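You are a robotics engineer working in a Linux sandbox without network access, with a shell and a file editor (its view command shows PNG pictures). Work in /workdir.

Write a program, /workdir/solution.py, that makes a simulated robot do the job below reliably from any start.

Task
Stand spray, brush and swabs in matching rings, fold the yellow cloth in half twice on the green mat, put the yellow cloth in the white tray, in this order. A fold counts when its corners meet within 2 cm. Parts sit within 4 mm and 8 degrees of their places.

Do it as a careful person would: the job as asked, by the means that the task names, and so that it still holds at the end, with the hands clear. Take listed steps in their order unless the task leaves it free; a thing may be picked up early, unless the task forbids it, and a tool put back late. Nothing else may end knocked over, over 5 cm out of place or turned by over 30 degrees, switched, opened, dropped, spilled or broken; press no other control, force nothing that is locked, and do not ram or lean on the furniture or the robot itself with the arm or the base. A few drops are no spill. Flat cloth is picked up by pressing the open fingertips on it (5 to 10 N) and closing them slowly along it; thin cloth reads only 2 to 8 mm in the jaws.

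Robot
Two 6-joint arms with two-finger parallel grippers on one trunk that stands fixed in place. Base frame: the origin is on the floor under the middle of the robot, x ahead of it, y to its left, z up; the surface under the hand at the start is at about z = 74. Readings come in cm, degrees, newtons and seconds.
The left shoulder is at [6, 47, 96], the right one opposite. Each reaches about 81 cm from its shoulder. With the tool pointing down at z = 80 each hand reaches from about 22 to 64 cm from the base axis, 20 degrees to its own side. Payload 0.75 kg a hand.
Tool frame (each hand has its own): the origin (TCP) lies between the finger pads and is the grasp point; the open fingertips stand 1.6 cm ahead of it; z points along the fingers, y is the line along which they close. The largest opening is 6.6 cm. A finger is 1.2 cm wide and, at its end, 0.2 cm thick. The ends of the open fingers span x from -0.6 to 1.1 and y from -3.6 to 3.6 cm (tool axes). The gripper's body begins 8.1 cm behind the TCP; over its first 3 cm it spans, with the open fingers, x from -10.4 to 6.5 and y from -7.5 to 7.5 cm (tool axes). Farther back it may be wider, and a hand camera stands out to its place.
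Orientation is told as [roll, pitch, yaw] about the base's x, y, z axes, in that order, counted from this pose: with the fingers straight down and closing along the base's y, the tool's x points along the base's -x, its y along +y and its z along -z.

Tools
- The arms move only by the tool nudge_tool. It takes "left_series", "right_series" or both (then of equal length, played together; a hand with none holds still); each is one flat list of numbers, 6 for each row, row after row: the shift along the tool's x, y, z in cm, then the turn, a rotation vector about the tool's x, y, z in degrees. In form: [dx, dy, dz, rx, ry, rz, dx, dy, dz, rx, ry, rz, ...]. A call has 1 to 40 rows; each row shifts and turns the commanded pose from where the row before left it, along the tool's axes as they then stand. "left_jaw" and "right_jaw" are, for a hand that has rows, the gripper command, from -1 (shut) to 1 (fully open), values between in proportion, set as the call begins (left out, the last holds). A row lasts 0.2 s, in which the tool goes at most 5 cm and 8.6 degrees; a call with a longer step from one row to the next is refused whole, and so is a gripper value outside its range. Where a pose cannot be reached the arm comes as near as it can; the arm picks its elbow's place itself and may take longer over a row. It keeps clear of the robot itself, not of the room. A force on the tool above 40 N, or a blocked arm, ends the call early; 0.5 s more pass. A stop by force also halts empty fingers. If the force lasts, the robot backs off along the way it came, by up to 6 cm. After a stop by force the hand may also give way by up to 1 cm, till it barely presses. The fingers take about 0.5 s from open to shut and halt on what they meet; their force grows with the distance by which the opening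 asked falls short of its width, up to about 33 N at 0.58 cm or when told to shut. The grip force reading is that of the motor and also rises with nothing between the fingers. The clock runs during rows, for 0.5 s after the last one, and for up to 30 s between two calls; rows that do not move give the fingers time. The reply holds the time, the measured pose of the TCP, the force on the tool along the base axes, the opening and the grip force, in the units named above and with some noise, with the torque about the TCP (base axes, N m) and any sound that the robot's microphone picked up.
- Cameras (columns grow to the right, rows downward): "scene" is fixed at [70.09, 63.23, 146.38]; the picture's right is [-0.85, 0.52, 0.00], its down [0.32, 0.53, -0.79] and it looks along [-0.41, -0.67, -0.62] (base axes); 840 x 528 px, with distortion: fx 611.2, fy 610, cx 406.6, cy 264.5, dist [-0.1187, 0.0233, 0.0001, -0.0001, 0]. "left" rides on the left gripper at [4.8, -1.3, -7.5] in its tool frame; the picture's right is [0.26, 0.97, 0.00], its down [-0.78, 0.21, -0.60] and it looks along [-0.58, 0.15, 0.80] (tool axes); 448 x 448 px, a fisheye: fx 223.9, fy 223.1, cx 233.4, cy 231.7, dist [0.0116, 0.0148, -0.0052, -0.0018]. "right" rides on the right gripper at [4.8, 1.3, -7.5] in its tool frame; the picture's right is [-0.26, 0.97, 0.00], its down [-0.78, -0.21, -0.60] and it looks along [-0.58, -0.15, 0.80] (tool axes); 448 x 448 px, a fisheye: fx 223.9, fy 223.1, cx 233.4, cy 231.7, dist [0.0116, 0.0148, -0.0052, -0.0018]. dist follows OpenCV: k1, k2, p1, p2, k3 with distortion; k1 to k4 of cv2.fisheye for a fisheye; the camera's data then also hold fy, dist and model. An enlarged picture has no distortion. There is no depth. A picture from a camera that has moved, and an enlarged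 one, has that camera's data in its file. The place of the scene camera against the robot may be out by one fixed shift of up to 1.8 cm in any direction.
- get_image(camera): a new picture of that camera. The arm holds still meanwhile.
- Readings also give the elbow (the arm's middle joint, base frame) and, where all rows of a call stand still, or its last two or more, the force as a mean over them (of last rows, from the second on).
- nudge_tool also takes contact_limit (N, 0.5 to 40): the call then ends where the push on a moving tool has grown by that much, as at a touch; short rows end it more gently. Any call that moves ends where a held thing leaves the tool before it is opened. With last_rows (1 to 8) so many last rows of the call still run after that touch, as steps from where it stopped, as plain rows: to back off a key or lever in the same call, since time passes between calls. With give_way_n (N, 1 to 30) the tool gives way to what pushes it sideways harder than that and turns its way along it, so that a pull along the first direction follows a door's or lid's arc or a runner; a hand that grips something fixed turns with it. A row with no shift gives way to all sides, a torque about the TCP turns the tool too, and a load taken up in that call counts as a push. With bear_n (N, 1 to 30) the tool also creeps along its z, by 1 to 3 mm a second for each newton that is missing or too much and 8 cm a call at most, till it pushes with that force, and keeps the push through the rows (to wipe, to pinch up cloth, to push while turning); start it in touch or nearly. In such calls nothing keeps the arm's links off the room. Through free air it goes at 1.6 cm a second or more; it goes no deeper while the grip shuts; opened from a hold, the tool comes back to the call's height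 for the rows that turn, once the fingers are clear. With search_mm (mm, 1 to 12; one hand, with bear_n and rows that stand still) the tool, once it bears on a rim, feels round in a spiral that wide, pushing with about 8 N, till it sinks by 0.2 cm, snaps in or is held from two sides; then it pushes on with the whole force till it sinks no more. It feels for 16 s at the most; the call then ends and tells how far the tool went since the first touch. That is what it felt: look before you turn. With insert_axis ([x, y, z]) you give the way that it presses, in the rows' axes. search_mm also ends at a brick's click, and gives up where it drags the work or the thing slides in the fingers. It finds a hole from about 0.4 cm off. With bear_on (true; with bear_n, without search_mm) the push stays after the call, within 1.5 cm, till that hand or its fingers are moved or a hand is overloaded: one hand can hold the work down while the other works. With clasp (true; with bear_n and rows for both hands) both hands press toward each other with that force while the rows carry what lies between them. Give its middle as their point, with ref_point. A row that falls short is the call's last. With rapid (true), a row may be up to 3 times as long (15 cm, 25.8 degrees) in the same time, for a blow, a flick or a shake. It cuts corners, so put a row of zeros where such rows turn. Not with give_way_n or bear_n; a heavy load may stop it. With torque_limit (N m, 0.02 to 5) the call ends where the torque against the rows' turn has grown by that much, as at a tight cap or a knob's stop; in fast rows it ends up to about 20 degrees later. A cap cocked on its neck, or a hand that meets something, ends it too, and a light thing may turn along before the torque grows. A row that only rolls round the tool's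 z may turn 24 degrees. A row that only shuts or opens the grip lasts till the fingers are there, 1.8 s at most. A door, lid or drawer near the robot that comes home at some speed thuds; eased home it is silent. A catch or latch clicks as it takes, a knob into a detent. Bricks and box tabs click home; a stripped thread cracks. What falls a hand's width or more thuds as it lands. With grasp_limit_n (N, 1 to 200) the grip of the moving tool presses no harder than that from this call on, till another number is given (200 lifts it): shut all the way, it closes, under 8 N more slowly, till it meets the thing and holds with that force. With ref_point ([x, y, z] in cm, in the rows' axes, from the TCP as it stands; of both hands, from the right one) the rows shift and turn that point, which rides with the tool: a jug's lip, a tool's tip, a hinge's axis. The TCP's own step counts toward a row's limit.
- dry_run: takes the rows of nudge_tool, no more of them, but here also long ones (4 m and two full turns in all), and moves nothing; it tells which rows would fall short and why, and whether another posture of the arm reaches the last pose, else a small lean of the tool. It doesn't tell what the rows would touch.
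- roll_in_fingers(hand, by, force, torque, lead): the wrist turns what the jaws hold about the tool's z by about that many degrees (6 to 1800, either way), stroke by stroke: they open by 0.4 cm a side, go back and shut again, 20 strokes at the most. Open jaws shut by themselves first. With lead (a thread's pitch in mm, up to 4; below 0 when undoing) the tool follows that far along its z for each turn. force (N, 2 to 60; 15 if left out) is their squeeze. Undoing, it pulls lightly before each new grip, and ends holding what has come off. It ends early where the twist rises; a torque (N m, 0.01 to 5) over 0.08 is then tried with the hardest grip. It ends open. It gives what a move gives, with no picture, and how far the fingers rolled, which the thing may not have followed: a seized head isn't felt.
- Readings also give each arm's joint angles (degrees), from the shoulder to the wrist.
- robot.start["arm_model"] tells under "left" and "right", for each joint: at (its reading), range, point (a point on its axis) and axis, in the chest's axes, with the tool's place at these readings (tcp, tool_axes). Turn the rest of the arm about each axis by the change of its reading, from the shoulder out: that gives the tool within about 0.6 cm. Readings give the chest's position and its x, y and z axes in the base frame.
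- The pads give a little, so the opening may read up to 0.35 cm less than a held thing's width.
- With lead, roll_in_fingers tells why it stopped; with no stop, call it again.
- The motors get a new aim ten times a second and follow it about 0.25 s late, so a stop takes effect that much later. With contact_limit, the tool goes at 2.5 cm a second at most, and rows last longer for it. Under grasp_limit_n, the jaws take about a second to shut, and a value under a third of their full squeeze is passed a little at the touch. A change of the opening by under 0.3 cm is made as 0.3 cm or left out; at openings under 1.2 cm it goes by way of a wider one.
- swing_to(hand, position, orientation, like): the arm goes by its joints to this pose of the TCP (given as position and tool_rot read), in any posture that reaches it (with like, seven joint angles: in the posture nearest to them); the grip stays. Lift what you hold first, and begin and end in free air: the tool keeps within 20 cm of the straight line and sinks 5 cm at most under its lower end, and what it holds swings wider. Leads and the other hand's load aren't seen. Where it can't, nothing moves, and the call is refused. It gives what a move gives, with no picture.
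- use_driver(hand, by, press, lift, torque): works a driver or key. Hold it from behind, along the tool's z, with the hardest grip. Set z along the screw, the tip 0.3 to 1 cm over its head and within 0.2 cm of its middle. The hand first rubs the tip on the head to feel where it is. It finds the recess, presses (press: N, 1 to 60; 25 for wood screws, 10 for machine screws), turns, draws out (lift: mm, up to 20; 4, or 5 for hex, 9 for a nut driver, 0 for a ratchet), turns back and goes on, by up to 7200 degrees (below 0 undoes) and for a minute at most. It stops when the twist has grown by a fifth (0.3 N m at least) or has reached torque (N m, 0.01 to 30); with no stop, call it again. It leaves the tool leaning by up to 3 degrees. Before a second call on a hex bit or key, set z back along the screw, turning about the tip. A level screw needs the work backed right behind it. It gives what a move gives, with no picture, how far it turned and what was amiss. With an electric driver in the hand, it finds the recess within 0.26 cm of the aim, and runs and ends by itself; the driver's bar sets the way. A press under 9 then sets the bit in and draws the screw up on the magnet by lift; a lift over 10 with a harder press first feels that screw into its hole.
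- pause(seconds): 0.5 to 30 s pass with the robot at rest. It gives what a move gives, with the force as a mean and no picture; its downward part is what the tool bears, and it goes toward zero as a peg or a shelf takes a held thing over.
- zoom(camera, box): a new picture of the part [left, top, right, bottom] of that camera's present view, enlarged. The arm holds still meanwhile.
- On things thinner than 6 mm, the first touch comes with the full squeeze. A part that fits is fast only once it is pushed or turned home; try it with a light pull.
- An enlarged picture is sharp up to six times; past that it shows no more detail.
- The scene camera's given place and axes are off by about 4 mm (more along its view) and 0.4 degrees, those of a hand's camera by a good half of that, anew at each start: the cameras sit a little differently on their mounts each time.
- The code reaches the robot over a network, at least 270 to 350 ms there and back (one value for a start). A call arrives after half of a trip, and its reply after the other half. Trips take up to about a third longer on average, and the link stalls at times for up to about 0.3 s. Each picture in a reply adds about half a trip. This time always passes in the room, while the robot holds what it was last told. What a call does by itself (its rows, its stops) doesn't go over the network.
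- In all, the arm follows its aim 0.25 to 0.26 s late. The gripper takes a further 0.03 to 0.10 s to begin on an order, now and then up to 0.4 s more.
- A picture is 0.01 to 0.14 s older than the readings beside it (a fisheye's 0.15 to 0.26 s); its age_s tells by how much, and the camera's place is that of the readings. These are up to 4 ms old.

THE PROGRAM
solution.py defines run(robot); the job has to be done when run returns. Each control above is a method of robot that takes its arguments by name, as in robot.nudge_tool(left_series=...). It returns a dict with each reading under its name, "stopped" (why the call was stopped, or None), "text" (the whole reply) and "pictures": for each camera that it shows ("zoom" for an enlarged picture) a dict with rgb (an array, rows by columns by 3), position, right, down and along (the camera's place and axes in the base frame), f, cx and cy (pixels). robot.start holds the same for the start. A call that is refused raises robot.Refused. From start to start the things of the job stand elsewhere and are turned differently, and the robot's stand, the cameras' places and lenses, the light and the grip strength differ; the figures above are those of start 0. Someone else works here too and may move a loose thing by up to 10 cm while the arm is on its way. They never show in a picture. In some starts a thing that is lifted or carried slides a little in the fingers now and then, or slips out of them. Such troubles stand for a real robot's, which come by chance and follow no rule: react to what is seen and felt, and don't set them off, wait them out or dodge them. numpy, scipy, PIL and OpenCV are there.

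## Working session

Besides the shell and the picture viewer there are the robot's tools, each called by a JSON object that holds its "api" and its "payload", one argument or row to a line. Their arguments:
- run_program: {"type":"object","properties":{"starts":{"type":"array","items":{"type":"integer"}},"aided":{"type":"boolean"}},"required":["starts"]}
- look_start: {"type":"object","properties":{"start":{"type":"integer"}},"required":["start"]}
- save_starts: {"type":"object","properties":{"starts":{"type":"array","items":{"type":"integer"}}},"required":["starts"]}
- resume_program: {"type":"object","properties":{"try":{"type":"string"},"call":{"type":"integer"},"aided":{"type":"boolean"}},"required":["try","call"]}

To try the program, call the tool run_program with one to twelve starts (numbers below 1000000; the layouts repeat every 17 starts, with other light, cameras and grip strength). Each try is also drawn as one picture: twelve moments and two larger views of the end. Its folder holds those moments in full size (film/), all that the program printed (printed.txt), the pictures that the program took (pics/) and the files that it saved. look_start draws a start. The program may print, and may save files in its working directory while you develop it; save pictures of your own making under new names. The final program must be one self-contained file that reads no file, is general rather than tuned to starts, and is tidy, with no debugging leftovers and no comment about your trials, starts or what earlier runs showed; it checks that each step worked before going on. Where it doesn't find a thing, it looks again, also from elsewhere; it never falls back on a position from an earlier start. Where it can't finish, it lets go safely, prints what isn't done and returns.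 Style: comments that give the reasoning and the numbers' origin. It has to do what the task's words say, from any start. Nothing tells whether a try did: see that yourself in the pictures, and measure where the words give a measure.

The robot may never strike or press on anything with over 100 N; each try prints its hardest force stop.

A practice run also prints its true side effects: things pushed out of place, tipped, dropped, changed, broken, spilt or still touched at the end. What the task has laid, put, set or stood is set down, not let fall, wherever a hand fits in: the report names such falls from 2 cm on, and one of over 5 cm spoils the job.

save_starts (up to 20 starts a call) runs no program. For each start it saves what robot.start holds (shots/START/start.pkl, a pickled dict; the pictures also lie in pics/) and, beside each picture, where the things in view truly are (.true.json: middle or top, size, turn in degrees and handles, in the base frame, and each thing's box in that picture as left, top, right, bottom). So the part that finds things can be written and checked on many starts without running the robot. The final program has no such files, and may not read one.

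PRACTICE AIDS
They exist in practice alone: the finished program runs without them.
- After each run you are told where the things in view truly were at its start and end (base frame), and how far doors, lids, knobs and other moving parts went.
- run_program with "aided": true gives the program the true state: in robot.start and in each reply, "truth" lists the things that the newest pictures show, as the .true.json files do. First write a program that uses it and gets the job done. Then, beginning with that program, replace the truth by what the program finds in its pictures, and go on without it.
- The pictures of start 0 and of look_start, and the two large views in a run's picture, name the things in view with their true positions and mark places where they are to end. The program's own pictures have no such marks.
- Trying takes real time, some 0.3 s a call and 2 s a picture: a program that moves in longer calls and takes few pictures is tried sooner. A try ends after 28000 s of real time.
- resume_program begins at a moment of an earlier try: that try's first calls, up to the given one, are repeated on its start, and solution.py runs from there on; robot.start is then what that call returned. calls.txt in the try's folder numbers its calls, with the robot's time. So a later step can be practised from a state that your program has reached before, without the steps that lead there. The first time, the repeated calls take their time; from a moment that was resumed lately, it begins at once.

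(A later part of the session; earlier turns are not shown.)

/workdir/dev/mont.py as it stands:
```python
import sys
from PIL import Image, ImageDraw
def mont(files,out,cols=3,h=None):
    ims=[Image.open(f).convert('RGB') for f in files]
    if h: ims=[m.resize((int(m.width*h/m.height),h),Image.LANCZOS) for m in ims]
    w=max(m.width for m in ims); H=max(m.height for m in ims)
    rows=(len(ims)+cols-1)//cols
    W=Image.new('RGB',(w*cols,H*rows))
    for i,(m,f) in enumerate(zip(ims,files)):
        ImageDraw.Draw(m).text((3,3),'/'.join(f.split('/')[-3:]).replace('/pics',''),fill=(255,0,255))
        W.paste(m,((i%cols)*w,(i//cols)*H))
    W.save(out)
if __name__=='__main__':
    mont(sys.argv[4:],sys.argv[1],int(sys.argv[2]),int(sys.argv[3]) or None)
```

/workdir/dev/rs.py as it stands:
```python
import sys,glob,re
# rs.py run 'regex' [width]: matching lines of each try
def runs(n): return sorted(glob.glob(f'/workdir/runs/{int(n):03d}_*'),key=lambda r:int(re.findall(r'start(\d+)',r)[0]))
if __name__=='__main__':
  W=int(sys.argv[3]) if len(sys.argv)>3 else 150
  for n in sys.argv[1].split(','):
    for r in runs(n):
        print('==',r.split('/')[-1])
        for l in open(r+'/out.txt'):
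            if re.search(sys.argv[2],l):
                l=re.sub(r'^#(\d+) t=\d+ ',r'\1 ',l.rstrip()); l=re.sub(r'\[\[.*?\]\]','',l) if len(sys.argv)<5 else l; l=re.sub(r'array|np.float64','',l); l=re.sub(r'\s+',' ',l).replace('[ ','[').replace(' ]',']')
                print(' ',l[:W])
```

{"api": "run_program", "payload": {
  "starts": [0,24,38,64,70,100,105,128,141,153,177,191],
  "aided": true
}}

```text
start 0: the program ran to its end; ended at 193 s after 121 calls; force stops 0; side effects: pack cell5 was pushed out of place; picture: runs/024_start0/film.png
truly, at the start (base frame, cm): screen spray middle [61.4, -45.0, 79.6], turned 40.0 degrees; dust brush middle [69.0, -16.5, 78.2], turned 88.0 degrees; swab tube middle [67.9, -31.0, 78.0], turned -88.0 degrees; yellow cloth middle [46.0, 7.0, 74.3], its own corners [[27.6, 22.0, 74.3], [31.1, -10.2, 74.3], [63.3, -7.4, 74.3], [59.8, 24.8, 74.3]], 100% lying open; green mat top [47.3, 8.0, 74.2], turned 90.0 degrees; white tray top [39.1, -25.0, 74.4], turned 90.0 degrees; battery cell middle [34.8, -43.0, 75.5], turned -90.0 degrees; battery cell middle [38.8, -43.0, 75.5], turned 90.0 degrees; white tray middle [41.8, -25.0, 75.7], turned -90.0 degrees; battery cell middle [42.8, -43.0, 75.5], turned 90.0 degrees; battery cell middle [46.8, -43.0, 75.5], turned -90.0 degrees; cell rest middle [44.8, -43.0, 74.5], turned -90.0 degrees; battery cell middle [50.8, -43.0, 75.5], turned -90.0 degrees; battery cell middle [54.8, -43.0, 75.5], turned 90.0 degrees; lower battery shell middle [44.8, -64.0, 74.6], turned -90.0 degrees
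truly, at the end (base frame, cm): screen spray middle [62.8, -47.3, 79.6], turned 51.0 degrees; dust brush middle [69.0, -16.5, 78.2], turned 88.0 degrees; swab tube middle [67.9, -31.0, 78.0], turned -88.0 degrees; yellow cloth middle [36.3, -18.9, 75.2], its own corners [[26.2, -11.9, 74.4], [30.5, -10.1, 75.0], [34.8, -32.8, 81.8], [28.1, -7.6, 74.4]], 30% lying open; green mat top [47.3, 8.0, 74.2], turned 90.0 degrees; white tray top [43.9, -40.9, 76.8], turned 94.0 degrees; white tray middle [46.6, -40.7, 78.1], turned -86.0 degrees; cell rest middle [44.8, -43.0, 74.5], turned -90.0 degrees; port board middle [48.8, 58.8, 75.6], turned -90.0 degrees; phone battery middle [48.7, 65.4, 75.7], turned -90.0 degrees; module rest middle [53.3, 63.0, 74.7], turned -90.0 degrees; lower battery shell middle [44.8, -64.0, 74.6], turned -90.0 degrees

start 24: the program ran to its end; ended at 196 s after 124 calls; force stops 0; side effects: none; picture: runs/024_start24/film.png
truly, at the start (base frame, cm): screen spray middle [67.1, -28.9, 79.6], turned -89.0 degrees; dust brush middle [61.1, -39.8, 78.2], turned 88.0 degrees; swab tube middle [60.5, -25.8, 78.0], turned -92.0 degrees; yellow cloth middle [49.2, 7.8, 74.3], its own corners [[32.6, 24.6, 74.3], [32.7, -7.7, 74.3], [65.0, -8.3, 74.3], [64.9, 24.0, 74.3]], 100% lying open; green mat top [47.3, 8.0, 74.2], turned 90.0 degrees; white tray top [39.1, -25.0, 74.4], turned 90.0 degrees; minus contact middle [35.6, -83.1, 75.5], turned -90.0 degrees; bridge contact middle [42.2, -83.1, 75.5], turned -90.0 degrees; contact rest middle [44.8, -85.5, 74.5], turned -90.0 degrees; lower battery shell middle [44.8, -64.0, 74.6], turned -90.0 degrees; white tray middle [41.8, -25.0, 75.7], turned -90.0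 degrees; upper battery shell middle [56.3, -64.0, 74.7], turned -90.0 degrees; battery cell middle [34.8, -43.0, 75.5], turned -90.0 degrees; battery cell middle [38.8, -43.0, 75.5], turned 90.0 degrees
truly, at the end (base frame, cm): screen spray middle [67.1, -28.9, 79.6], turned -89.0 degrees; dust brush middle [61.1, -39.8, 78.2], turned 88.0 degrees; swab tube middle [60.5, -25.8, 78.0], turned -92.0 degrees; yellow cloth middle [38.9, -27.1, 74.9], its own corners [[29.4, -21.2, 74.8], [30.5, -21.3, 75.6], [29.1, -24.4, 76.5], [29.4, -21.1, 74.6]], 27% lying open; green mat top [47.3, 8.0, 74.2], turned 90.0 degrees; white tray top [39.1, -25.4, 74.4], turned 90.0 degrees; white tray middle [41.8, -25.4, 75.7], turned -90.0 degrees; battery cell middle [34.8, -43.0, 75.5], turned -90.0 degrees; battery cell middle [38.8, -43.0, 75.5], turned 90.0 degrees; battery cell middle [42.8, -43.0, 75.5], turned 90.0 degrees; cell rest middle [44.8, -43.0, 74.5], turned -90.0 degrees; battery cell middle [46.8, -43.0, 75.5], turned -90.0 degrees; battery cell middle [50.8, -43.0, 75.5], turned -90.0 degrees; battery cell middle [54.8, -43.0, 75.5], turned 90.0 degrees; port board middle [48.8, 58.8, 75.6], turned -90.0 degrees; loudspeaker middle [54.7, 58.8, 75.7], turned -90.0 degrees

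start 38: the program ran to its end; ended at 201 s after 124 calls; force stops 0; side effects: none; picture: runs/024_start38/film.png
truly, at the start (base frame, cm): screen spray middle [63.7, -40.5, 79.6], turned -136.0 degrees; dust brush middle [59.7, -25.6, 78.2], turned -145.0 degrees; swab tube middle [68.8, -22.5, 78.0], turned -136.0 degrees; yellow cloth middle [47.5, 6.2, 74.3], its own corners [[29.7, 21.9, 74.3], [32.0, -10.4, 74.3], [64.2, -8.8, 74.3], [62.0, 23.4, 74.3]], 100% lying open; green mat top [47.3, 3.0, 74.2], turned 90.0 degrees; white tray top [39.1, -30.0, 74.4], turned 90.0 degrees; minus contact middle [35.6, -88.1, 75.5], turned -90.0 degrees; bridge contact middle [42.2, -88.1, 75.5], turned -90.0 degrees; lower battery shell middle [44.8, -69.0, 74.6], turned -90.0 degrees; contact rest middle [44.8, -90.5, 74.5], turned -90.0 degrees; battery cell middle [34.8, -48.0, 75.5], turned -90.0 degrees; upper battery shell middle [56.3, -69.0, 74.7], turned -90.0 degrees; battery cell middle [38.8, -48.0, 75.5], turned 90.0 degrees; battery cell middle [42.8, -48.0, 75.5], turned 90.0 degrees; cell rest middle [44.8, -48.0, 74.5], turned -90.0 degrees
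truly, at the end (base frame, cm): screen spray middle [63.7, -40.5, 79.6], turned -136.0 degrees; dust brush middle [59.7, -25.6, 78.2], turned -145.0 degrees; swab tube middle [68.8, -22.5, 78.0], turned -136.0 degrees; yellow cloth middle [38.5, -27.3, 76.2], its own corners [[35.5, -19.0, 76.8], [36.9, -21.0, 81.2], [34.2, -38.0, 74.5], [34.2, -11.9, 74.3]], 23% lying open; green mat top [47.3, 3.0, 74.2], turned 90.0 degrees; white tray top [39.1, -30.0, 74.4], turned 90.0 degrees; white tray middle [41.8, -30.0, 75.7], turned -90.0 degrees; battery cell middle [34.8, -48.0, 75.5], turned -90.0 degrees; battery cell middle [38.8, -48.0, 75.5], turned 90.0 degrees; battery cell middle [42.8, -48.0, 75.5], turned 90.0 degrees; cell rest middle [44.8, -48.0, 74.5], turned -90.0 degrees; battery cell middle [46.8, -48.0, 75.5], turned -90.0 degrees; battery cell middle [50.8, -48.0, 75.5], turned -90.0 degrees; battery cell middle [54.8, -48.0, 75.5], turned 90.0 degrees; port board middle [48.8, 53.8, 75.6], turned -90.0 degrees; loudspeaker middle [54.7, 53.8, 75.7], turned -90.0 degrees

start 64: the program ran to its end; ended at 204 s after 121 calls; force stops 0; side effects: none; picture: runs/024_start64/film.png
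truly, at the start (base frame, cm): screen spray middle [66.5, -18.6, 79.6], turned 165.0 degrees; dust brush middle [65.7, -30.4, 78.2], turned -76.0 degrees; swab tube middle [60.9, -41.2, 78.0], turned 7.0 degrees; yellow cloth middle [45.7, 5.7, 74.3], its own corners [[27.6, 21.0, 74.3], [30.5, -11.2, 74.3], [62.7, -9.0, 74.3], [59.8, 23.2, 74.3]], 100% lying open; green mat top [47.3, 8.0, 74.2], turned 90.0 degrees; white tray top [39.1, -25.0, 74.4], turned 90.0 degrees; white tray middle [41.8, -25.0, 75.7], turned -90.0 degrees; battery cell middle [38.8, -43.0, 75.5], turned 90.0 degrees; battery cell middle [34.8, -43.0, 75.5], turned -90.0 degrees; battery cell middle [42.8, -43.0, 75.5], turned 90.0 degrees; battery cell middle [46.8, -43.0, 75.5], turned -90.0 degrees; cell rest middle [44.8, -43.0, 74.5], turned -90.0 degrees; battery cell middle [50.8, -43.0, 75.5], turned -90.0 degrees; battery cell middle [54.8, -43.0, 75.5], turned 90.0 degrees
truly, at the end (base frame, cm): screen spray middle [66.5, -18.6, 79.6], turned 165.0 degrees; dust brush middle [65.7, -30.4, 78.2], turned -76.0 degrees; swab tube middle [60.9, -41.2, 78.0], turned 7.0 degrees; yellow cloth middle [39.1, -24.8, 74.9], its own corners [[30.8, -16.4, 74.7], [31.1, -18.2, 75.0], [32.0, -18.1, 75.0], [31.0, -17.1, 74.5]], 26% lying open; green mat top [47.3, 8.0, 74.2], turned 90.0 degrees; white tray top [39.1, -25.0, 74.4], turned 90.0 degrees; white tray middle [41.8, -25.0, 75.7], turned -90.0 degrees; battery cell middle [34.8, -43.0, 75.5], turned -90.0 degrees; battery cell middle [38.8, -43.0, 75.5], turned 90.0 degrees; battery cell middle [42.8, -43.0, 75.5], turned 90.0 degrees; cell rest middle [44.8, -43.0, 74.5], turned -90.0 degrees; battery cell middle [46.8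, -43.0, 75.5], turned -90.0 degrees; battery cell middle [50.8, -43.0, 75.5], turned -90.0 degrees; battery cell middle [54.8, -43.0, 75.5], turned 90.0 degrees; port board middle [48.8, 58.8, 75.6], turned -90.0 degrees; loudspeaker middle [54.7, 58.8, 75.7], turned -90.0 degrees

start 70: the program ran to its end; ended at 230 s after 137 calls; force stops 0; side effects: none; picture: runs/024_start70/film.png
truly, at the start (base frame, cm): screen spray middle [71.4, -23.9, 79.6], turned 0.0 degrees; dust brush middle [58.7, -35.9, 78.2], turned -178.0 degrees; swab tube middle [58.8, -26.3, 78.0], turned -145.0 degrees; yellow cloth middle [50.5, -1.5, 74.3], its own corners [[31.9, 13.1, 74.3], [35.9, -18.9, 74.3], [68.0, -15.5, 74.3], [64.0, 16.5, 74.3]], 100% lying open; green mat top [47.3, -2.0, 74.2], turned 90.0 degrees; white tray top [39.1, -35.0, 74.4], turned 90.0 degrees; white tray middle [41.8, -35.0, 75.7], turned -90.0 degrees; battery cell middle [42.8, -53.0, 75.5], turned 90.0 degrees; battery cell middle [46.8, -53.0, 75.5], turned -90.0 degrees; battery cell middle [38.8, -53.0, 75.5], turned 90.0 degrees; battery cell middle [50.8, -53.0, 75.5], turned -90.0 degrees; battery cell middle [34.8, -53.0, 75.5], turned -90.0 degrees; cell rest middle [44.8, -53.0, 74.5], turned -90.0 degrees; battery cell middle [54.8, -53.0, 75.5], turned 90.0 degrees
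truly, at the end (base frame, cm): screen spray middle [71.4, -23.9, 79.6], turned 0.0 degrees; dust brush middle [58.7, -35.9, 78.2], turned -178.0 degrees; swab tube middle [58.8, -26.3, 78.0], turned -145.0 degrees; yellow cloth middle [39.1, -34.3, 74.8], its own corners [[31.9, -25.6, 74.8], [33.1, -25.7, 75.1], [29.2, -29.6, 74.5], [32.1, -25.4, 74.5]], 29% lying open; green mat top [47.3, -2.0, 74.2], turned 90.0 degrees; white tray top [39.1, -35.0, 74.4], turned 90.0 degrees; white tray middle [41.8, -35.0, 75.7], turned -90.0 degrees; battery cell middle [34.8, -53.0, 75.5], turned -90.0 degrees; battery cell middle [38.8, -53.0, 75.5], turned 90.0 degrees; battery cell middle [42.8, -53.0, 75.5], turned 90.0 degrees; cell rest middle [44.8, -53.0, 74.5], turned -90.0 degrees; battery cell middle [46.8, -53.0, 75.5], turned -90.0 degrees; battery cell middle [50.8, -53.0, 75.5], turned -90.0 degrees; battery cell middle [54.8, -53.0, 75.5], turned 90.0 degrees; port board middle [48.8, 48.8, 75.6], turned -90.0 degrees; phone battery middle [48.7, 55.4, 75.7], turned -90.0 degrees

start 100: the program ran to its end; ended at 190 s after 121 calls; force stops 0; side effects: none; picture: runs/024_start100/film.png
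truly, at the start (base frame, cm): screen spray middle [65.6, -42.1, 79.6], turned 99.0 degrees; dust brush middle [62.4, -29.7, 78.2], turned -149.0 degrees; swab tube middle [59.4, -42.3, 78.0], turned 51.0 degrees; yellow cloth middle [46.4, 0.3, 74.3], its own corners [[29.2, 16.6, 74.3], [30.3, -15.7, 74.3], [62.6, -15.3, 74.3], [61.5, 17.0, 74.3]], 100% lying open; green mat top [47.3, -2.0, 74.2], turned 90.0 degrees; white tray top [39.1, -35.0, 74.4], turned 90.0 degrees; battery cell middle [34.8, -53.0, 75.5], turned -90.0 degrees; battery cell middle [38.8, -53.0, 75.5], turned 90.0 degrees; white tray middle [41.8, -35.0, 75.7], turned -90.0 degrees; battery cell middle [42.8, -53.0, 75.5], turned 90.0 degrees; battery cell middle [46.8, -53.0, 75.5], turned -90.0 degrees; cell rest middle [44.8, -53.0, 74.5], turned -90.0 degrees; battery cell middle [50.8, -53.0, 75.5], turned -90.0 degrees; battery cell middle [54.8, -53.0, 75.5], turned 90.0 degrees
truly, at the end (base frame, cm): screen spray middle [65.6, -42.1, 79.6], turned 99.0 degrees; dust brush middle [62.4, -29.7, 78.2], turned -149.0 degrees; swab tube middle [59.4, -42.3, 78.0], turned 51.0 degrees; yellow cloth middle [38.5, -35.4, 75.0], its own corners [[29.2, -29.1, 75.7], [30.3, -28.2, 75.3], [30.2, -32.5, 75.3], [30.8, -27.6, 74.6]], 26% lying open; green mat top [47.3, -2.0, 74.2], turned 90.0 degrees; white tray top [39.1, -35.0, 74.4], turned 90.0 degrees; white tray middle [41.8, -35.0, 75.7], turned -90.0 degrees; battery cell middle [34.8, -53.0, 75.5], turned -90.0 degrees; battery cell middle [38.8, -53.0, 75.5], turned 90.0 degrees; battery cell middle [42.8, -53.0, 75.5], turned 90.0 degrees; cell rest middle [44.8, -53.0, 74.5], turned -90.0 degrees; battery cell middle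 [46.8, -53.0, 75.5], turned -90.0 degrees; battery cell middle [50.8, -53.0, 75.5], turned -90.0 degrees; battery cell middle [54.8, -53.0, 75.5], turned 90.0 degrees; port board middle [48.8, 48.8, 75.6], turned -90.0 degrees; phone battery middle [48.7, 55.4, 75.7], turned -90.0 degrees

start 105: the program ran to its end; ended at 194 s after 121 calls; force stops 0; side effects: none; picture: runs/024_start105/film.png
truly, at the start (base frame, cm): screen spray middle [63.0, -22.0, 79.6], turned 85.0 degrees; dust brush middle [58.3, -20.8, 78.2], turned 3.0 degrees; swab tube middle [67.3, -28.1, 78.0], turned 127.0 degrees; yellow cloth middle [45.0, 7.6, 74.3], its own corners [[26.8, 22.7, 74.3], [30.0, -9.4, 74.3], [62.2, -6.9, 74.3], [58.9, 25.3, 74.3]], 100% lying open; green mat top [47.3, 8.0, 74.2], turned 90.0 degrees; white tray top [39.1, -25.0, 74.4], turned 90.0 degrees; white tray middle [41.8, -25.0, 75.7], turned -90.0 degrees; battery cell middle [42.8, -43.0, 75.5], turned 90.0 degrees; battery cell middle [38.8, -43.0, 75.5], turned 90.0 degrees; battery cell middle [46.8, -43.0, 75.5], turned -90.0 degrees; battery cell middle [34.8, -43.0, 75.5], turned -90.0 degrees; cell rest middle [44.8, -43.0, 74.5], turned -90.0 degrees; battery cell middle [50.8, -43.0, 75.5], turned -90.0 degrees; battery cell middle [54.8, -43.0, 75.5], turned 90.0 degrees
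truly, at the end (base frame, cm): screen spray middle [63.0, -22.0, 79.6], turned 85.0 degrees; dust brush middle [58.3, -20.8, 78.2], turned 3.0 degrees; swab tube middle [67.3, -28.1, 78.0], turned 127.0 degrees; yellow cloth middle [39.1, -25.5, 74.9], its own corners [[30.4, -17.4, 74.7], [36.0, -20.5, 74.7], [32.5, -19.3, 76.3], [31.0, -18.4, 74.5]], 27% lying open; green mat top [47.3, 8.0, 74.2], turned 90.0 degrees; white tray top [39.1, -25.0, 74.4], turned 90.0 degrees; white tray middle [41.8, -25.0, 75.7], turned -90.0 degrees; battery cell middle [34.8, -43.0, 75.5], turned -90.0 degrees; battery cell middle [38.8, -43.0, 75.5], turned 90.0 degrees; battery cell middle [42.8, -43.0, 75.5], turned 90.0 degrees; cell rest middle [44.8, -43.0, 74.5], turned -90.0 degrees; battery cell middle [46.8, -43.0, 75.5], turned -90.0 degrees; battery cell middle [50.8, -43.0, 75.5], turned -90.0 degrees; battery cell middle [54.8, -43.0, 75.5], turned 90.0 degrees; port board middle [48.8, 58.8, 75.6], turned -90.0 degrees; loudspeaker middle [54.7, 58.8, 75.7], turned -90.0 degrees

start 128: the program ran to its end; ended at 184 s after 121 calls; force stops 0; side effects: none; picture: runs/024_start128/film.png
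truly, at the start (base frame, cm): screen spray middle [60.0, -22.8, 79.6], turned 149.0 degrees; dust brush middle [60.8, -35.2, 78.2], turned -93.0 degrees; swab tube middle [68.4, -33.7, 78.0], turned -13.0 degrees; yellow cloth middle [45.0, 10.9, 74.3], its own corners [[26.7, 25.9, 74.3], [30.1, -6.2, 74.3], [62.2, -3.5, 74.3], [58.8, 28.6, 74.3]], 100% lying open; green mat top [47.3, 8.0, 74.2], turned 90.0 degrees; white tray top [39.1, -25.0, 74.4], turned 90.0 degrees; battery cell middle [42.8, -43.0, 75.5], turned 90.0 degrees; battery cell middle [38.8, -43.0, 75.5], turned 90.0 degrees; battery cell middle [46.8, -43.0, 75.5], turned -90.0 degrees; battery cell middle [34.8, -43.0, 75.5], turned -90.0 degrees; cell rest middle [44.8, -43.0, 74.5], turned -90.0 degrees; battery cell middle [50.8, -43.0, 75.5], turned -90.0 degrees; battery cell middle [54.8, -43.0, 75.5], turned 90.0 degrees; white tray middle [41.8, -25.0, 75.7], turned -90.0 degrees; lower battery shell middle [44.8, -64.0, 74.6], turned -90.0 degrees; upper battery shell middle [56.3, -64.0, 74.7], turned -90.0 degrees
truly, at the end (base frame, cm): screen spray middle [60.0, -22.8, 79.6], turned 149.0 degrees; dust brush middle [60.8, -35.2, 78.2], turned -93.0 degrees; swab tube middle [68.4, -33.7, 78.0], turned -13.0 degrees; yellow cloth middle [39.0, -24.9, 75.1], its own corners [[31.2, -16.1, 74.7], [31.8, -17.4, 74.9], [32.7, -18.7, 75.0], [32.0, -16.1, 74.5]], 26% lying open; green mat top [47.3, 8.0, 74.2], turned 90.0 degrees; white tray top [39.1, -25.0, 74.4], turned 90.0 degrees; white tray middle [41.8, -25.0, 75.7], turned -90.0 degrees; battery cell middle [34.8, -43.0, 75.5], turned -90.0 degrees; battery cell middle [38.8, -43.0, 75.5], turned 90.0 degrees; battery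 cell middle [42.8, -43.0, 75.5], turned 90.0 degrees; cell rest middle [44.8, -43.0, 74.5], turned -90.0 degrees; battery cell middle [46.8, -43.0, 75.5], turned -90.0 degrees; battery cell middle [50.8, -43.0, 75.5], turned -90.0 degrees; battery cell middle [54.8, -43.0, 75.5], turned 90.0 degrees; port board middle [48.8, 58.8, 75.6], turned -90.0 degrees; phone battery middle [48.7, 65.4, 75.7], turned -90.0 degrees

start 141: the program ran to its end; ended at 182 s after 121 calls; force stops 0; side effects: none; picture: runs/024_start141/film.png
truly, at the start (base frame, cm): screen spray middle [72.9, -24.1, 79.6], turned 88.0 degrees; dust brush middle [60.4, -28.3, 78.2], turned -36.0 degrees; swab tube middle [61.7, -41.7, 78.0], turned 133.0 degrees; yellow cloth middle [48.7, -3.0, 74.3], its own corners [[29.2, 10.5, 74.3], [35.2, -21.3, 74.3], [67.0, -16.0, 74.3], [61.1, 15.8, 74.3]], 100% lying open; green mat top [47.3, -2.0, 74.2], turned 90.0 degrees; white tray top [39.1, -35.0, 74.4], turned 90.0 degrees; white tray middle [41.8, -35.0, 75.7], turned -90.0 degrees; battery cell middle [34.8, -53.0, 75.5], turned -90.0 degrees; battery cell middle [38.8, -53.0, 75.5], turned 90.0 degrees; battery cell middle [42.8, -53.0, 75.5], turned 90.0 degrees; battery cell middle [46.8, -53.0, 75.5], turned -90.0 degrees; cell rest middle [44.8, -53.0, 74.5], turned -90.0 degrees; battery cell middle [50.8, -53.0, 75.5], turned -90.0 degrees; battery cell middle [54.8, -53.0, 75.5], turned 90.0 degrees
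truly, at the end (base frame, cm): screen spray middle [72.9, -24.1, 79.6], turned 88.0 degrees; dust brush middle [60.4, -28.3, 78.2], turned -36.0 degrees; swab tube middle [61.7, -41.7, 78.0], turned 133.0 degrees; yellow cloth middle [39.0, -34.3, 74.8], its own corners [[31.0, -25.1, 75.7], [30.0, -28.0, 74.8], [32.9, -27.5, 75.3], [31.5, -26.4, 74.5]], 28% lying open; green mat top [47.3, -2.0, 74.2], turned 90.0 degrees; white tray top [39.1, -35.0, 74.4], turned 90.0 degrees; white tray middle [41.8, -35.0, 75.7], turned -90.0 degrees; battery cell middle [34.8, -53.0, 75.5], turned -90.0 degrees; battery cell middle [38.8, -53.0, 75.5], turned 90.0 degrees; battery cell middle [42.8, -53.0, 75.5], turned 90.0 degrees; cell rest middle [44.8, -53.0, 74.5], turned -90.0 degrees; battery cell middle [46.8, -53.0, 75.5], turned -90.0 degrees; battery cell middle [50.8, -53.0, 75.5], turned -90.0 degrees; battery cell middle [54.8, -53.0, 75.5], turned 90.0 degrees; phone battery middle [48.7, 55.4, 75.7], turned -90.0 degrees; module rest middle [53.3, 53.0, 74.7], turned -90.0 degrees

start 153: the program ran to its end; ended at 200 s after 121 calls; force stops 0; side effects: none; picture: runs/024_start153/film.png
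truly, at the start (base frame, cm): screen spray middle [61.4, -45.0, 79.6], turned 40.0 degrees; dust brush middle [69.0, -16.5, 78.2], turned 88.0 degrees; swab tube middle [67.9, -31.0, 78.0], turned -88.0 degrees; yellow cloth middle [46.0, 7.0, 74.3], its own corners [[27.6, 22.0, 74.3], [31.1, -10.2, 74.3], [63.3, -7.4, 74.3], [59.8, 24.8, 74.3]], 100% lying open; green mat top [47.3, 8.0, 74.2], turned 90.0 degrees; white tray top [39.1, -25.0, 74.4], turned 90.0 degrees; white tray middle [41.8, -25.0, 75.7], turned -90.0 degrees; battery cell middle [42.8, -43.0, 75.5], turned 90.0 degrees; battery cell middle [38.8, -43.0, 75.5], turned 90.0 degrees; battery cell middle [46.8, -43.0, 75.5], turned -90.0 degrees; battery cell middle [34.8, -43.0, 75.5], turned -90.0 degrees; cell rest middle [44.8, -43.0, 74.5], turned -90.0 degrees; battery cell middle [50.8, -43.0, 75.5], turned -90.0 degrees; battery cell middle [54.8, -43.0, 75.5], turned 90.0 degrees
truly, at the end (base frame, cm): screen spray middle [61.4, -45.0, 79.6], turned 40.0 degrees; dust brush middle [69.0, -16.5, 78.2], turned 88.0 degrees; swab tube middle [67.9, -31.0, 78.0], turned -88.0 degrees; yellow cloth middle [38.4, -24.5, 74.9], its own corners [[29.2, -17.0, 74.6], [29.0, -18.8, 76.7], [31.2, -18.3, 75.5], [29.9, -19.0, 74.5]], 27% lying open; green mat top [47.3, 8.0, 74.2], turned 90.0 degrees; white tray top [39.1, -25.0, 74.4], turned 90.0 degrees; white tray middle [41.8, -25.0, 75.7], turned -90.0 degrees; battery cell middle [34.8, -43.0, 75.5], turned -90.0 degrees; battery cell middle [38.8, -43.0, 75.5], turned 90.0 degrees; battery cell middle [42.8, -43.0, 75.5], turned 90.0 degrees; cell rest middle [44.8, -43.0, 74.5], turned -90.0 degrees; battery cell middle [46.8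, -43.0, 75.5], turned -90.0 degrees; battery cell middle [50.8, -43.0, 75.5], turned -90.0 degrees; battery cell middle [54.8, -43.0, 75.5], turned 90.0 degrees; port board middle [48.8, 58.8, 75.6], turned -90.0 degrees; phone battery middle [48.7, 65.4, 75.7], turned -90.0 degrees

start 177: the program ran to its end; ended at 187 s after 121 calls; force stops 0; side effects: none; picture: runs/024_start177/film.png
truly, at the start (base frame, cm): screen spray middle [67.1, -28.9, 79.6], turned -89.0 degrees; dust brush middle [61.1, -39.8, 78.2], turned 88.0 degrees; swab tube middle [60.6, -25.8, 78.0], turned -92.0 degrees; yellow cloth middle [49.2, 7.8, 74.3], its own corners [[32.6, 24.6, 74.3], [32.7, -7.7, 74.3], [65.0, -8.3, 74.3], [64.9, 24.0, 74.3]], 100% lying open; green mat top [47.3, 8.0, 74.2], turned 90.0 degrees; white tray top [39.1, -25.0, 74.4], turned 90.0 degrees; white tray middle [41.8, -25.0, 75.7], turned -90.0 degrees; battery cell middle [34.8, -43.0, 75.5], turned -90.0 degrees; battery cell middle [38.8, -43.0, 75.5], turned 90.0 degrees; battery cell middle [42.8, -43.0, 75.5], turned 90.0 degrees; battery cell middle [46.8, -43.0, 75.5], turned -90.0 degrees; cell rest middle [44.8, -43.0, 74.5], turned -90.0 degrees; battery cell middle [50.8, -43.0, 75.5], turned -90.0 degrees; battery cell middle [54.8, -43.0, 75.5], turned 90.0 degrees
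truly, at the end (base frame, cm): screen spray middle [67.1, -28.9, 79.6], turned -89.0 degrees; dust brush middle [61.1, -39.8, 78.2], turned 88.0 degrees; swab tube middle [60.6, -25.8, 78.0], turned -92.0 degrees; yellow cloth middle [38.9, -25.5, 74.9], its own corners [[30.4, -16.8, 74.7], [31.0, -19.1, 74.9], [31.3, -19.7, 75.0], [31.1, -17.0, 74.5]], 27% lying open; green mat top [47.3, 8.0, 74.2], turned 90.0 degrees; white tray top [39.1, -25.0, 74.4], turned 90.0 degrees; white tray middle [41.8, -25.0, 75.7], turned -90.0 degrees; battery cell middle [34.8, -43.0, 75.5], turned -90.0 degrees; battery cell middle [38.8, -43.0, 75.5], turned 90.0 degrees; battery cell middle [42.8, -43.0, 75.5], turned 90.0 degrees; cell rest middle [44.8, -43.0, 74.5], turned -90.0 degrees; battery cell middle [46.8, -43.0, 75.5], turned -90.0 degrees; battery cell middle [50.8, -43.0, 75.5], turned -90.0 degrees; battery cell middle [54.8, -43.0, 75.5], turned 90.0 degrees; port board middle [48.8, 58.8, 75.6], turned -90.0 degrees; phone battery middle [48.7, 65.4, 75.7], turned -90.0 degrees

start 191: the program ran to its end; ended at 187 s after 121 calls; force stops 0; side effects: none; picture: runs/024_start191/film.png
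truly, at the start (base frame, cm): screen spray middle [63.7, -40.5, 79.6], turned -136.0 degrees; dust brush middle [59.7, -25.6, 78.2], turned -145.0 degrees; swab tube middle [68.8, -22.5, 78.0], turned -136.0 degrees; yellow cloth middle [47.5, 6.2, 74.3], its own corners [[29.7, 21.9, 74.3], [32.0, -10.4, 74.3], [64.2, -8.8, 74.3], [62.0, 23.4, 74.3]], 100% lying open; green mat top [47.3, 3.0, 74.2], turned 90.0 degrees; white tray top [39.1, -30.0, 74.4], turned 90.0 degrees; white tray middle [41.8, -30.0, 75.7], turned -90.0 degrees; battery cell middle [34.8, -48.0, 75.5], turned -90.0 degrees; battery cell middle [38.8, -48.0, 75.5], turned 90.0 degrees; battery cell middle [42.8, -48.0, 75.5], turned 90.0 degrees; battery cell middle [46.8, -48.0, 75.5], turned -90.0 degrees; cell rest middle [44.8, -48.0, 74.5], turned -90.0 degrees; battery cell middle [50.8, -48.0, 75.5], turned -90.0 degrees; battery cell middle [54.8, -48.0, 75.5], turned 90.0 degrees
truly, at the end (base frame, cm): screen spray middle [63.7, -40.5, 79.6], turned -136.0 degrees; dust brush middle [59.7, -25.6, 78.2], turned -145.0 degrees; swab tube middle [68.8, -22.5, 78.0], turned -136.0 degrees; yellow cloth middle [38.9, -29.1, 75.0], its own corners [[30.1, -21.9, 74.7], [30.5, -22.4, 74.9], [30.6, -23.7, 75.0], [31.4, -21.1, 74.5]], 27% lying open; green mat top [47.3, 3.0, 74.2], turned 90.0 degrees; white tray top [39.1, -30.0, 74.4], turned 90.0 degrees; white tray middle [41.8, -30.0, 75.7], turned -90.0 degrees; battery cell middle [34.8, -48.0, 75.5], turned -90.0 degrees; battery cell middle [38.8, -48.0, 75.5], turned 90.0 degrees; battery cell middle [42.8, -48.0, 75.5], turned 90.0 degrees; cell rest middle [44.8, -48.0, 74.5], turned -90.0 degrees; battery cell middle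 [46.8, -48.0, 75.5], turned -90.0 degrees; battery cell middle [50.8, -48.0, 75.5], turned -90.0 degrees; battery cell middle [54.8, -48.0, 75.5], turned 90.0 degrees; port board middle [48.8, 53.8, 75.6], turned -90.0 degrees; phone battery middle [48.7, 60.4, 75.7], turned -90.0 degrees
```

```bash
cd /workdir; cat > dev/f.sh <<'E'
#!/bin/bash
cd /workdir; python3 dev/rs.py "$1" "$2" 220 | sed -E "s/ c \[[^]]*\]//; s/ c0 \[[^]]*\]//; s/'//g; s/mode: slow, force: 8, //; s/, carry: drag//" | cut -c1-${3:-130}
E
chmod +x dev/f.sh; dev/f.sh 024 ' V |FOLD|TRAY|TROUBLE|ASYM -?(0\.[6-9]|1)|PINCHED|dragged|moved|inset'
```

```text
== 024_start0
  0 V {e: 8.0, H: 8, roll: 5.5, d: 3.2, short: 0.3}
  43 FOLD1 top 75.6 3-0 [0.2 -1.2 -0.2] 2-1 [0.6 -1.2 -0.1] 0-1 [0.7 32.3 0.1] max 33.5
  59 PINCHED right 0 0 0.74 [-0.11 0.19 0.] [-0.02 -0.03 0.]
  62 inset 2.97 7.88
  66 dragged 16.53535062056536 [-2.25 -16.25 0.] 0.76
  76 moved [0. 0. 0.] miss [-0.04 0.17 0.08]
  87 FOLD2 top 79.5 3-0 [2.7 3.9 0.1] 2-1 [1.2 -22.7 1.8] 0-1 [-3.5 -0.5 -0.8] max 26.3
  107 PINCHED right 0 0 0.91 [0.13 -0.01 0.] [0.27 -1.36 0.]
  121 TRAY top 81.8 3-0 [1.9 4.3 0.] 2-1 [4.3 -22.7 6.8] 0-1 [-4.3 -1.8 -0.6] max 27.1
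== 024_start24
  0 V {e: 6.0, H: 8, roll: 5.5, d: 3.2, short: 0.3}
  28 NIP right 0 [1.29] 0.2 0.2 aim err -0.09 ASYM 1.15 span 28.8
  43 FOLD1 top 75.5 3-0 [0.5 0.3 -0.2] 2-1 [-2.4 0.5 -0.1] 0-1 [-0.9 32.4 0.2] max 32.7
  59 PINCHED right 0 0 0.58 [-0.18 -0.06 0.] [0.05 -0.05 0.]
  62 inset 3.06 5.82
  66 dragged 17.09936477252705 [-2.6 -18.6 0.] 0.54
  76 moved [0. 0. 0.] miss [-0.11 0.09 0.09]
  87 FOLD2 top 77.8 3-0 [0.3 0.4 -0.2] 2-1 [-2.2 -1.6 0.5] 0-1 [-1. -0.2 -0.8] max 2.8
  110 PINCHED right 0 0 0.73 [0.03 0.04 0.] [0.53 -0.06 0.]
  124 TRAY top 78.4 3-0 [0. 0.1 -0.2] 2-1 [-1.4 -3.1 0.9] 0-1 [-1.1 0.1 -0.8] max 3.8
== 024_start38
  0 V {e: 8.0, H: 11, roll: 5.5, d: 3.2, short: 0.3}
  43 FOLD1 top 75.5 3-0 [0.4 -0.8 -0.2] 2-1 [0.5 -0.9 -0.1] 0-1 [0. 32.3 0.1] max 33.2
  59 PINCHED right 0 0 0.68 [-0.21 -0.11 0.] [0.05 -0.01 0.]
  62 inset 3.01 7.79
  66 dragged 13.425 [-5.2 -13.8 0.] 0.68
  76 moved [0. 0. 0.] miss [0.08 0.07 0.17]
  87 FOLD2 top 79.7 3-0 [-3.5 4.4 -4.] 2-1 [5. -16.7 -5.4] 0-1 [0.3 1.8 -5.4] max 24.7
  110 PINCHED right 0 0 0.22 [0.02 -0.04 0.] [0.42 -0.01 0.]
  124 TRAY top 81.2 3-0 [-1.3 7.1 -2.5] 2-1 [-2.7 -17. -6.7] 0-1 [-1.4 2. -4.4] max 26.1
== 024_start64
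  0 V {e: 6.0, H: 11, roll: 5.5, d: 3.2, short: 0.3}
  43 FOLD1 top 75.5 3-0 [0. -1. -0.2] 2-1 [0.5 -1. -0.1] 0-1 [0.5 32.4 0.1] max 33.4
  59 PINCHED right 0 0 0.61 [-0.06 -0.03 0.] [0.15 -0.11 0.]
  62 inset 2.91 5.94
  66 dragged 16.73345091723006 [-1.1 -17.6 0.] 0.29
  76 moved [0. -0.4 0.] miss [0.13 0. 0.32]
  87 FOLD2 top 77.5 3-0 [0. -1. -0.2] 2-1 [1.8 -0.4 2.1] 0-1 [0. 0.8 -0.3] max 3.2
  107 PINCHED right 0 0 0.82 [0.07 -0.14 0.] [0.17 -0.19 0.]
  121 TRAY top 77.5 3-0 [0.2 -0.7 -0.2] 2-1 [0.9 0.1 0.] 0-1 [-0.3 1.8 -0.3] max 2.1
== 024_start70
  0 V {e: 8.0, H: 8, roll: 8, d: 3.2, short: 0.3}
  29 NIP right 0 [1.35] 0.43 0.0 aim err 0.51 ASYM -1.28 span 31.2
  44 NIP right 1 [1.4] 0.49 0.3 aim err -0.09 ASYM 0.98 span 28.3
  59 FOLD1 top 75.7 3-0 [0.5 0.3 -0.2] 2-1 [-2.6 0.4 -0.1] 0-1 [-2.1 32.3 0.1] max 32.6
  75 PINCHED right 0 0 0.68 [-0.15 -0.08 0.] [0.08 0.17 0.]
  78 inset 3.30 7.85
  82 dragged 8.625 [-0.15 -9.2 0.] 0.65
  92 moved [0. 0. 0.] miss [-0.1 0.08 0.11]
  103 FOLD2 top 76.7 3-0 [0.5 0.6 -0.2] 2-1 [-2.5 -1.6 -0.4] 0-1 [-1.3 -0.5 -0.4] max 3.0
  123 PINCHED right 0 0 0.7 [0.22 -0.04 0.] [0.36 -0.16 0.]
  137 TRAY top 77.0 3-0 [0.2 0.2 -0.3] 2-1 [-3.9 -3.9 -0.6] 0-1 [-1.2 0.1 -0.3] max 5.5
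== 024_start100
  0 V {e: 6.0, H: 8, roll: 8, d: 3.2, short: 0.3}
  43 FOLD1 top 75.5 3-0 [0.3 -1. -0.2] 2-1 [0.2 -0.6 -0.1] 0-1 [0.8 32.3 0.1] max 32.9
  59 PINCHED right 0 0 0.22 [-0.03 -0.08 0.] [0.07 -0.01 0.]
  62 inset 2.92 5.98
  66 dragged 8.45 [-2. -9.65 0.] 0.22
  76 moved [-0.1 -0.1 0.] miss [0.02 0.22 0.2]
  87 FOLD2 top 77.6 3-0 [2. 0.7 -0.1] 2-1 [-0.6 -4.6 -0.1] 0-1 [-2.1 -0.8 -0.8] max 4.6
  107 PINCHED right 0 0 0.33 [-0.02 0.02 0.] [0.15 -0.19 0.]
  121 TRAY top 77.6 3-0 [1.6 1.5 -1.1] 2-1 [-0.1 -4.3 0.] 0-1 [-1.1 -0.9 0.4] max 5.0
== 024_start105
  0 V {e: 8.0, H: 11, roll: 8, d: 3.2, short: 0.3}
  28 NIP right 0 [1.49] 0.26 0.26 aim err 0.40 ASYM -0.68 span 27.5
  43 FOLD1 top 75.5 3-0 [-0.1 -1.8 -0.1] 2-1 [2.4 -1.5 0.] 0-1 [-0.5 32.4 0.1] max 34.0
  59 PINCHED right 0 0 0.4 [-0.17 -0.19 0.] [0.1 0.13 0.]
  62 inset 2.40 7.82
  66 dragged 15.931110066686415 [0.45 -15.85 0.] 0.23
  76 moved [0. 0.1 0.] miss [0.25 0.11 0.2]
  87 FOLD2 top 77.4 3-0 [0.6 -0.8 -0.2] 2-1 [-3.5 2.2 1.6] 0-1 [-5.5 3.5 0.] max 6.5
  107 PINCHED right 0 0 0.82 [-0.09 -0.25 0.] [0.31 0.02 0.]
  121 TRAY top 77.8 3-0 [0.6 -1. -0.2] 2-1 [-3.5 1.2 1.6] 0-1 [-5.6 3.1 0.] max 6.4
== 024_start128
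  0 V {e: 6.0, H: 11, roll: 8, d: 3.2, short: 0.3}
  43 FOLD1 top 75.6 3-0 [0.2 -1.3 -0.2] 2-1 [0.7 -1.2 -0.1] 0-1 [0.2 32.4 0.1] max 33.6
  59 PINCHED right 0 0 0.24 [-0.18 -0.05 0.] [0.43 -0.16 0.]
  62 inset 2.81 5.82
  66 dragged 16.618209807652555 [-2.35 -17. 0.] 0.24
  76 moved [0. -0.3 0.] miss [0.12 0.07 0.11]
  87 FOLD2 top 79.1 3-0 [1.1 -0.2 -0.2] 2-1 [1.2 -1.5 0.] 0-1 [-0.1 0.2 -0.3] max 2.2
  107 PINCHED right 0 0 0.31 [0.05 0.01 0.] [-0.2 0.31 0.]
  121 TRAY top 78.4 3-0 [0.8 0. -0.2] 2-1 [0.9 -1.3 0.1] 0-1 [-0.6 1.3 -0.2] max 3.0
== 024_start141
  0 V {e: 8.0, H: 8, roll: 11, d: 3.2, short: 0.3}
  28 NIP right 0 [1.47] 0.35 0.28 aim err 0.34 ASYM -0.79 span 28.4
  43 FOLD1 top 75.5 3-0 [0.1 -2.1 -0.1] 2-1 [3.1 -2.1 0.] 0-1 [1.7 32.3 0.1] max 34.4
  59 PINCHED right 0 0 0.28 [-0.09 0.21 0.] [0.2 -0.25 0.]
  62 inset 3.05 7.91
  66 dragged 8.6 [0. -10.3 0.] 0.28
  76 moved [0.1 0. 0.] miss [0.03 0.08 -0.06]
  87 FOLD2 top 76.5 3-0 [0.4 -1.4 -0.2] 2-1 [3. 0.5 0.8] 0-1 [0.9 1.3 -0.1] max 3.1
  107 PINCHED right 0 0 0.8 [-0.06 -0.09 0.] [-0.08 0.09 0.]
  121 TRAY top 76.8 3-0 [0.5 -1.3 -1.2] 2-1 [2.9 0.5 0.5] 0-1 [1. 2.9 0.9] max 3.2
== 024_start153
  0 V {e: 6.0, H: 8, roll: 11, d: 3.2, short: 0.3}
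  28 NIP right 0 [0.84] 0.84 0.21 aim err 0.16 ASYM -0.67 span 28.3
  43 FOLD1 top 75.8 3-0 [0.1 -2.6 -0.1] 2-1 [3.4 -1.8 0.] 0-1 [1.4 32.3 0.1] max 34.2
  59 PINCHED right 0 0 0.29 [0.07 0.17 0.] [0.1 0.13 0.]
  62 inset 2.50 6.07
  66 dragged 16.337366871924658 [-0.45 -17. 0.] 0.29
  76 moved [0. -0.1 0.] miss [0. 0.12 0.19]
  87 FOLD2 top 77.4 3-0 [0.4 -2. -0.1] 2-1 [4. 0.2 2.2] 0-1 [1.3 1.4 -0.1] max 4.6
  107 PINCHED right 0 0 0.29 [0.16 -0.25 0.] [-0.26 0.24 0.]
  121 TRAY top 77.3 3-0 [0.7 -2. -0.1] 2-1 [2.2 0.5 -1.2] 0-1 [0.2 1.8 -2.1] max 2.8
== 024_start177
  0 V {e: 8.0, H: 11, roll: 11, d: 3.2, short: 0.3}
  43 FOLD1 top 75.6 3-0 [0.2 -1.1 -0.2] 2-1 [0.5 -1. -0.1] 0-1 [0.7 32.4 0.1] max 33.4
  59 PINCHED right 0 0 0.29 [-0.19 -0.22 0.] [0.46 0.2 0.]
  62 inset 2.73 7.82
  66 dragged 16.635561599615915 [-1.75 -17.1 0.] 0.29
  76 moved [0. -0.2 0.] miss [0.12 0.24 -0.03]
  87 FOLD2 top 77.0 3-0 [0.5 -0.4 -0.2] 2-1 [0.5 -0.3 0.1] 0-1 [-0.4 1.2 -0.2] max 1.8
  107 PINCHED right 0 0 0.83 [0.05 -0.08 0.] [0.14 0.07 0.]
  121 TRAY top 77.7 3-0 [0.7 -0.2 -0.2] 2-1 [0.3 -0.6 0.1] 0-1 [-0.6 2.3 -0.2] max 3.1
== 024_start191
  0 V {e: 6.0, H: 11, roll: 11, d: 3.2, short: 0.3}
  43 FOLD1 top 75.6 3-0 [0.2 -1. -0.2] 2-1 [0. -0.9 -0.2] 0-1 [-0.4 32.4 0.] max 33.3
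  59 PINCHED right 0 0 0.26 [0.09 -0.08 0.] [0.55 0.24 0.]
  62 inset 2.82 6.09
  66 dragged 13.025 [-2.2 -13.25 0.] 0.26
  76 moved [-0.1 -0.2 0.] miss [0.16 -0.01 0.13]
  87 FOLD2 top 78.2 3-0 [1.3 0.7 -0.1] 2-1 [0. -1.6 0.2] 0-1 [-0.5 -0.4 -0.2] max 2.1
  107 PINCHED right 0 0 0.74 [0.17 -0.24 0.] [0.23 -0.37 0.]
  121 TRAY top 78.1 3-0 [1.3 0.8 -0.2] 2-1 [0.1 -1.3 0.1] 0-1 [-0.4 0.5 -0.2] max 2.8
```

```bash
cd /workdir; for r in 019 020 021 022; do python3 dev/rs.py $r ' V |NIP' 140 | grep -v '^==' | sed "s/'//g" | cut -c1-120 | head -$([ $r = 019 ] && echo 40 || echo 14); echo; done
```

```text
  0 V {w1: 3.0, inset: 2.0, power: 1.0, w2: 6.2, f2: 8, x2: 0}
  17 NIP (0.02, ([0.4 , -0.03, 0.])) (0.17, ([0.05, 0.3 , 0.]))
  51 NIP (0.29, ([0.87, 0.05, 0.]))
  0 V {w1: 4.5, inset: 2.0, power: 1.6, w2: 6.2, f2: 14, x2: 0}
  19 NIP (0.2, ([0.28, -0.18, 0.])) (0.19, ([0.24, 0.73, 0.]))
  53 NIP (0.77, ([0.18, -0.42, 0.]))
  0 V {w1: 3.0, inset: 4.0, power: 1.3, w2: 6.2, f2: 8, x2: 0}
  17 NIP (0.0, ([-0.02, -0.19, 0.])) (0.19, ([0.09, 0.21, 0.]))
  51 NIP (0.4, ([0.7 , 0.46, 0.]))
  0 V {w1: 4.5, inset: 4.0, power: 1.0, w2: 4.0, f2: 14, x2: 0}
  19 NIP (0.47, ([0.2 , 0.06, 0.])) (0.51, ([0.12, 0.52, 0.]))
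  50 NIP (0.21, ([1.34, 0.99, 0.]))
  0 V {w1: 3.0, inset: 2.0, power: 1.6, w2: 4.0, f2: 8, x2: 0}
  17 NIP (0.0, ([-0.03, -0.18, 0.])) (0.08, ([0.42, 0.28, 0.]))
  48 NIP (0.19, ([1.05, 0.78, 0.]))
  0 V {w1: 4.5, inset: 2.0, power: 1.3, w2: 4.0, f2: 14, x2: 0}
  19 NIP (0.18, ([0.48, -0.36, 0.])) (0.18, ([-0.11, 0.44, 0.]))
  50 NIP (0.18, ([0.35, 0.02, 0.]))
  0 V {w1: 3.0, inset: 4.0, power: 1.0, w2: 6.2, f2: 8, x2: -3.5}
  17 NIP (0.0, ([0.34, -0.02, 0.])) (0.2, ([0.36, 0.76, 0.]))
  51 NIP (0.2, ([-0.03, 1.14, 0.]))
  0 V {w1: 4.5, inset: 4.0, power: 1.6, w2: 6.2, f2: 14, x2: -3.5}
  19 NIP (0.19, ([0.89, -0.6 , 0.])) (0.0, ([1.24, 1.66, 0.]))
  53 NIP (0.0, ([-0.03, -1.37, 0.]))
  0 V {w1: 3.0, inset: 2.0, power: 1.3, w2: 6.2, f2: 8, x2: -3.5}
  17 NIP (0.0, ([0.31, -0.23, 0.])) (0.0, ([0.24, 0.18, 0.]))
  51 NIP (0.21, ([0.8 , 0.38, 0.]))
  0 V {w1: 4.5, inset: 2.0, power: 1.0, w2: 4.0, f2: 14, x2: -3.5}
  19 NIP (0.21, ([0.61, -0.22, 0.])) (0.19, ([0.4 , 0.85, 0.]))
  50 NIP (0.19, ([1.21, 1.12, 0.]))
  0 V {w1: 3.0, inset: 4.0, power: 1.6, w2: 4.0, f2: 8, x2: -3.5}
  17 NIP (0.0, ([0.19, -0.13, 0.])) (0.0, ([0.06, 0.44, 0.]))
  48 NIP (0.0, ([-0.43, -1.26, 0.]))
  0 V {w1: 4.5, inset: 4.0, power: 1.3, w2: 4.0, f2: 14, x2: -3.5}
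  19 NIP (0.19, ([0.36, -0.11, 0.])) (0.0, ([0.37, 0.74, 0.]))
  50 NIP (0.0, ([-0.05, -1.39, 0.]))

  0 V {w1: 4.8, mode: slow, inset: 1.6, d2: 2.6, dS: 2.6, pull: 0.3}
  14 NIP left 0 0.27 0.23 [0.07 -0.01 0.] [0.19 -0.01 0.]
  21 NIP right 0 3.99 0.21 [-0.03 -0.09 0.] [-0. -0.01 0.]
  0 V {w1: 6.0, mode: slow, inset: 1.6, d2: 3.4, dS: 2.6, pull: 0.3}
  14 NIP left 0 2.86 0.87 [-0.18 -0.1 0.] [-0.07 -0.39 0.]
  21 NIP right 0 1.84 0.24 [-0.27 0.07 0.] [-0.46 0.58 0.]
  0 V {w1: 4.8, mode: steps, inset: 1.6, d2: 4.2, dS: 2.6, pull: 0.3}
  16 NIP left 0 0.19 0.19 [-0.02 0.05 0.] [0.21 -0.24 0.]
  26 NIP right 0 0.22 0.22 [0.08 -0.04 0.] [0.28 0.18 0.]
  0 V {w1: 6.0, mode: steps, inset: 1.6, d2: 2.6, dS: 2.6, pull: 1.0}
  17 NIP left 0 0.27 0.27 [0.07 -0.03 0.] [0.75 -0.13 0.]
  28 NIP right 0 0.25 0.25 [0.09 0.16 0.] [0.42 0.67 0.]
  0 V {w1: 4.8, mode: slow, inset: 1.6, d2: 3.4, dS: 2.6, pull: 1.0}
  14 NIP left 0 1.24 0.41 [0.03 0.03 0.] [0.25 0.04 0.]

  0 V {lip: 0.4, u: 1, spine: 1.2, d: 3.2, extra: 1.0}
  14 NIP left 0 2.01 0.72 [0.14 -0.05 0.] [0.22 -0.04 0.]
  21 NIP right 0 1.67 0.29 [-0.08 -0.05 0.] [-0.19 0.1 0.]
  46 NIP right 0 1.99 0.72 [0.2 0.14 0.] [0.37 0.46 0.]
  58 NIP left 0 2.15 0.87 [0.54 -0.03 0.] [0.56 -0.06 0.]
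  0 V {lip: 0.75, u: 1, spine: 1.2, d: 3.2, extra: 1.0}
  14 NIP left 0 0.27 0.24 [-0.08 0.05 0.] [0.07 -0.15 0.]
  21 NIP right 0 0.83 0.82 [-0.4 0.03 0.] [-0.37 0.41 0.]
  46 NIP right 0 0.44 0.44 [0.37 0.19 0.] [0.78 0.44 0.]
  58 NIP left 0 1.72 0.61 [0.42 0.29 0.] [0.24 -0.16 0.]
  0 V {lip: 0.4, u: -1, spine: 1.2, d: 3.2, extra: 1.0}
  14 NIP left 0 1.21 0.37 [0. -0.01 0.] [0.01 -0.11 0.]
  21 NIP right 0 1.15 0.28 [-0.07 0.01 0.] [-0.05 0.26 0.]
  46 NIP right 0 0.59 0.59 [0.15 0.28 0.] [0.17 1.02 0.]

  0 V {mode: slow, force: 5, e: 5.5, H: 17, fwd: 0, carry: drag}
  18 NIP left 0 [0.29] 0.23 0.23 aim err -0.48 ASYM 0.37 span 28.8
  28 NIP right 0 [0.27] 0.27 0.27 aim err -0.40 ASYM 0.11 span 28.9
  0 V {mode: steps, force: 5, e: 5.5, H: 12, fwd: 6, carry: drag}
  25 NIP left 0 [1.22, 0.24] 0.24 0.24 aim err 0.19 ASYM -0.11 span 28.7
  42 NIP right 0 [1.21, 0.22] 0.24 0.22 aim err -0.55 ASYM -0.40 span 28.9
  0 V {mode: slow, force: 9, e: 5.5, H: 8, fwd: 8, carry: drag}
  18 NIP left 0 [0.22] 0.15 0.15 aim err -0.25 ASYM 0.21 span 28.9
  28 NIP right 0 [0.4] 0.4 0.22 aim err -0.17 ASYM 0.19 span 28.9
  0 V {mode: steps, force: 9, e: 8, H: 17, fwd: 0, carry: drag}
  25 NIP left 0 [1.25, 0.29] 0.29 0.27 aim err 0.26 ASYM -0.42 span 28.4
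  43 NIP right 0 [1.22, 0.38] 0.38 0.23 aim err -0.17 ASYM 0.33 span 28.6
  0 V {mode: slow, force: 5, e: 8, H: 12, fwd: 6, carry: drag}
  18 NIP left 0 [0.24] 0.19 0.19 aim err 0.04 ASYM -0.45 span 28.8
```

```bash
cd /workdir; python3 dev/mont.py /tmp/m.png 2 190 $(for s in 0 24 38 64 70 100 105 128 141 153 177 191; do ls runs/024_start$s/dbg_*pinch.png | head -1; done)
```

```text
(no output)
```

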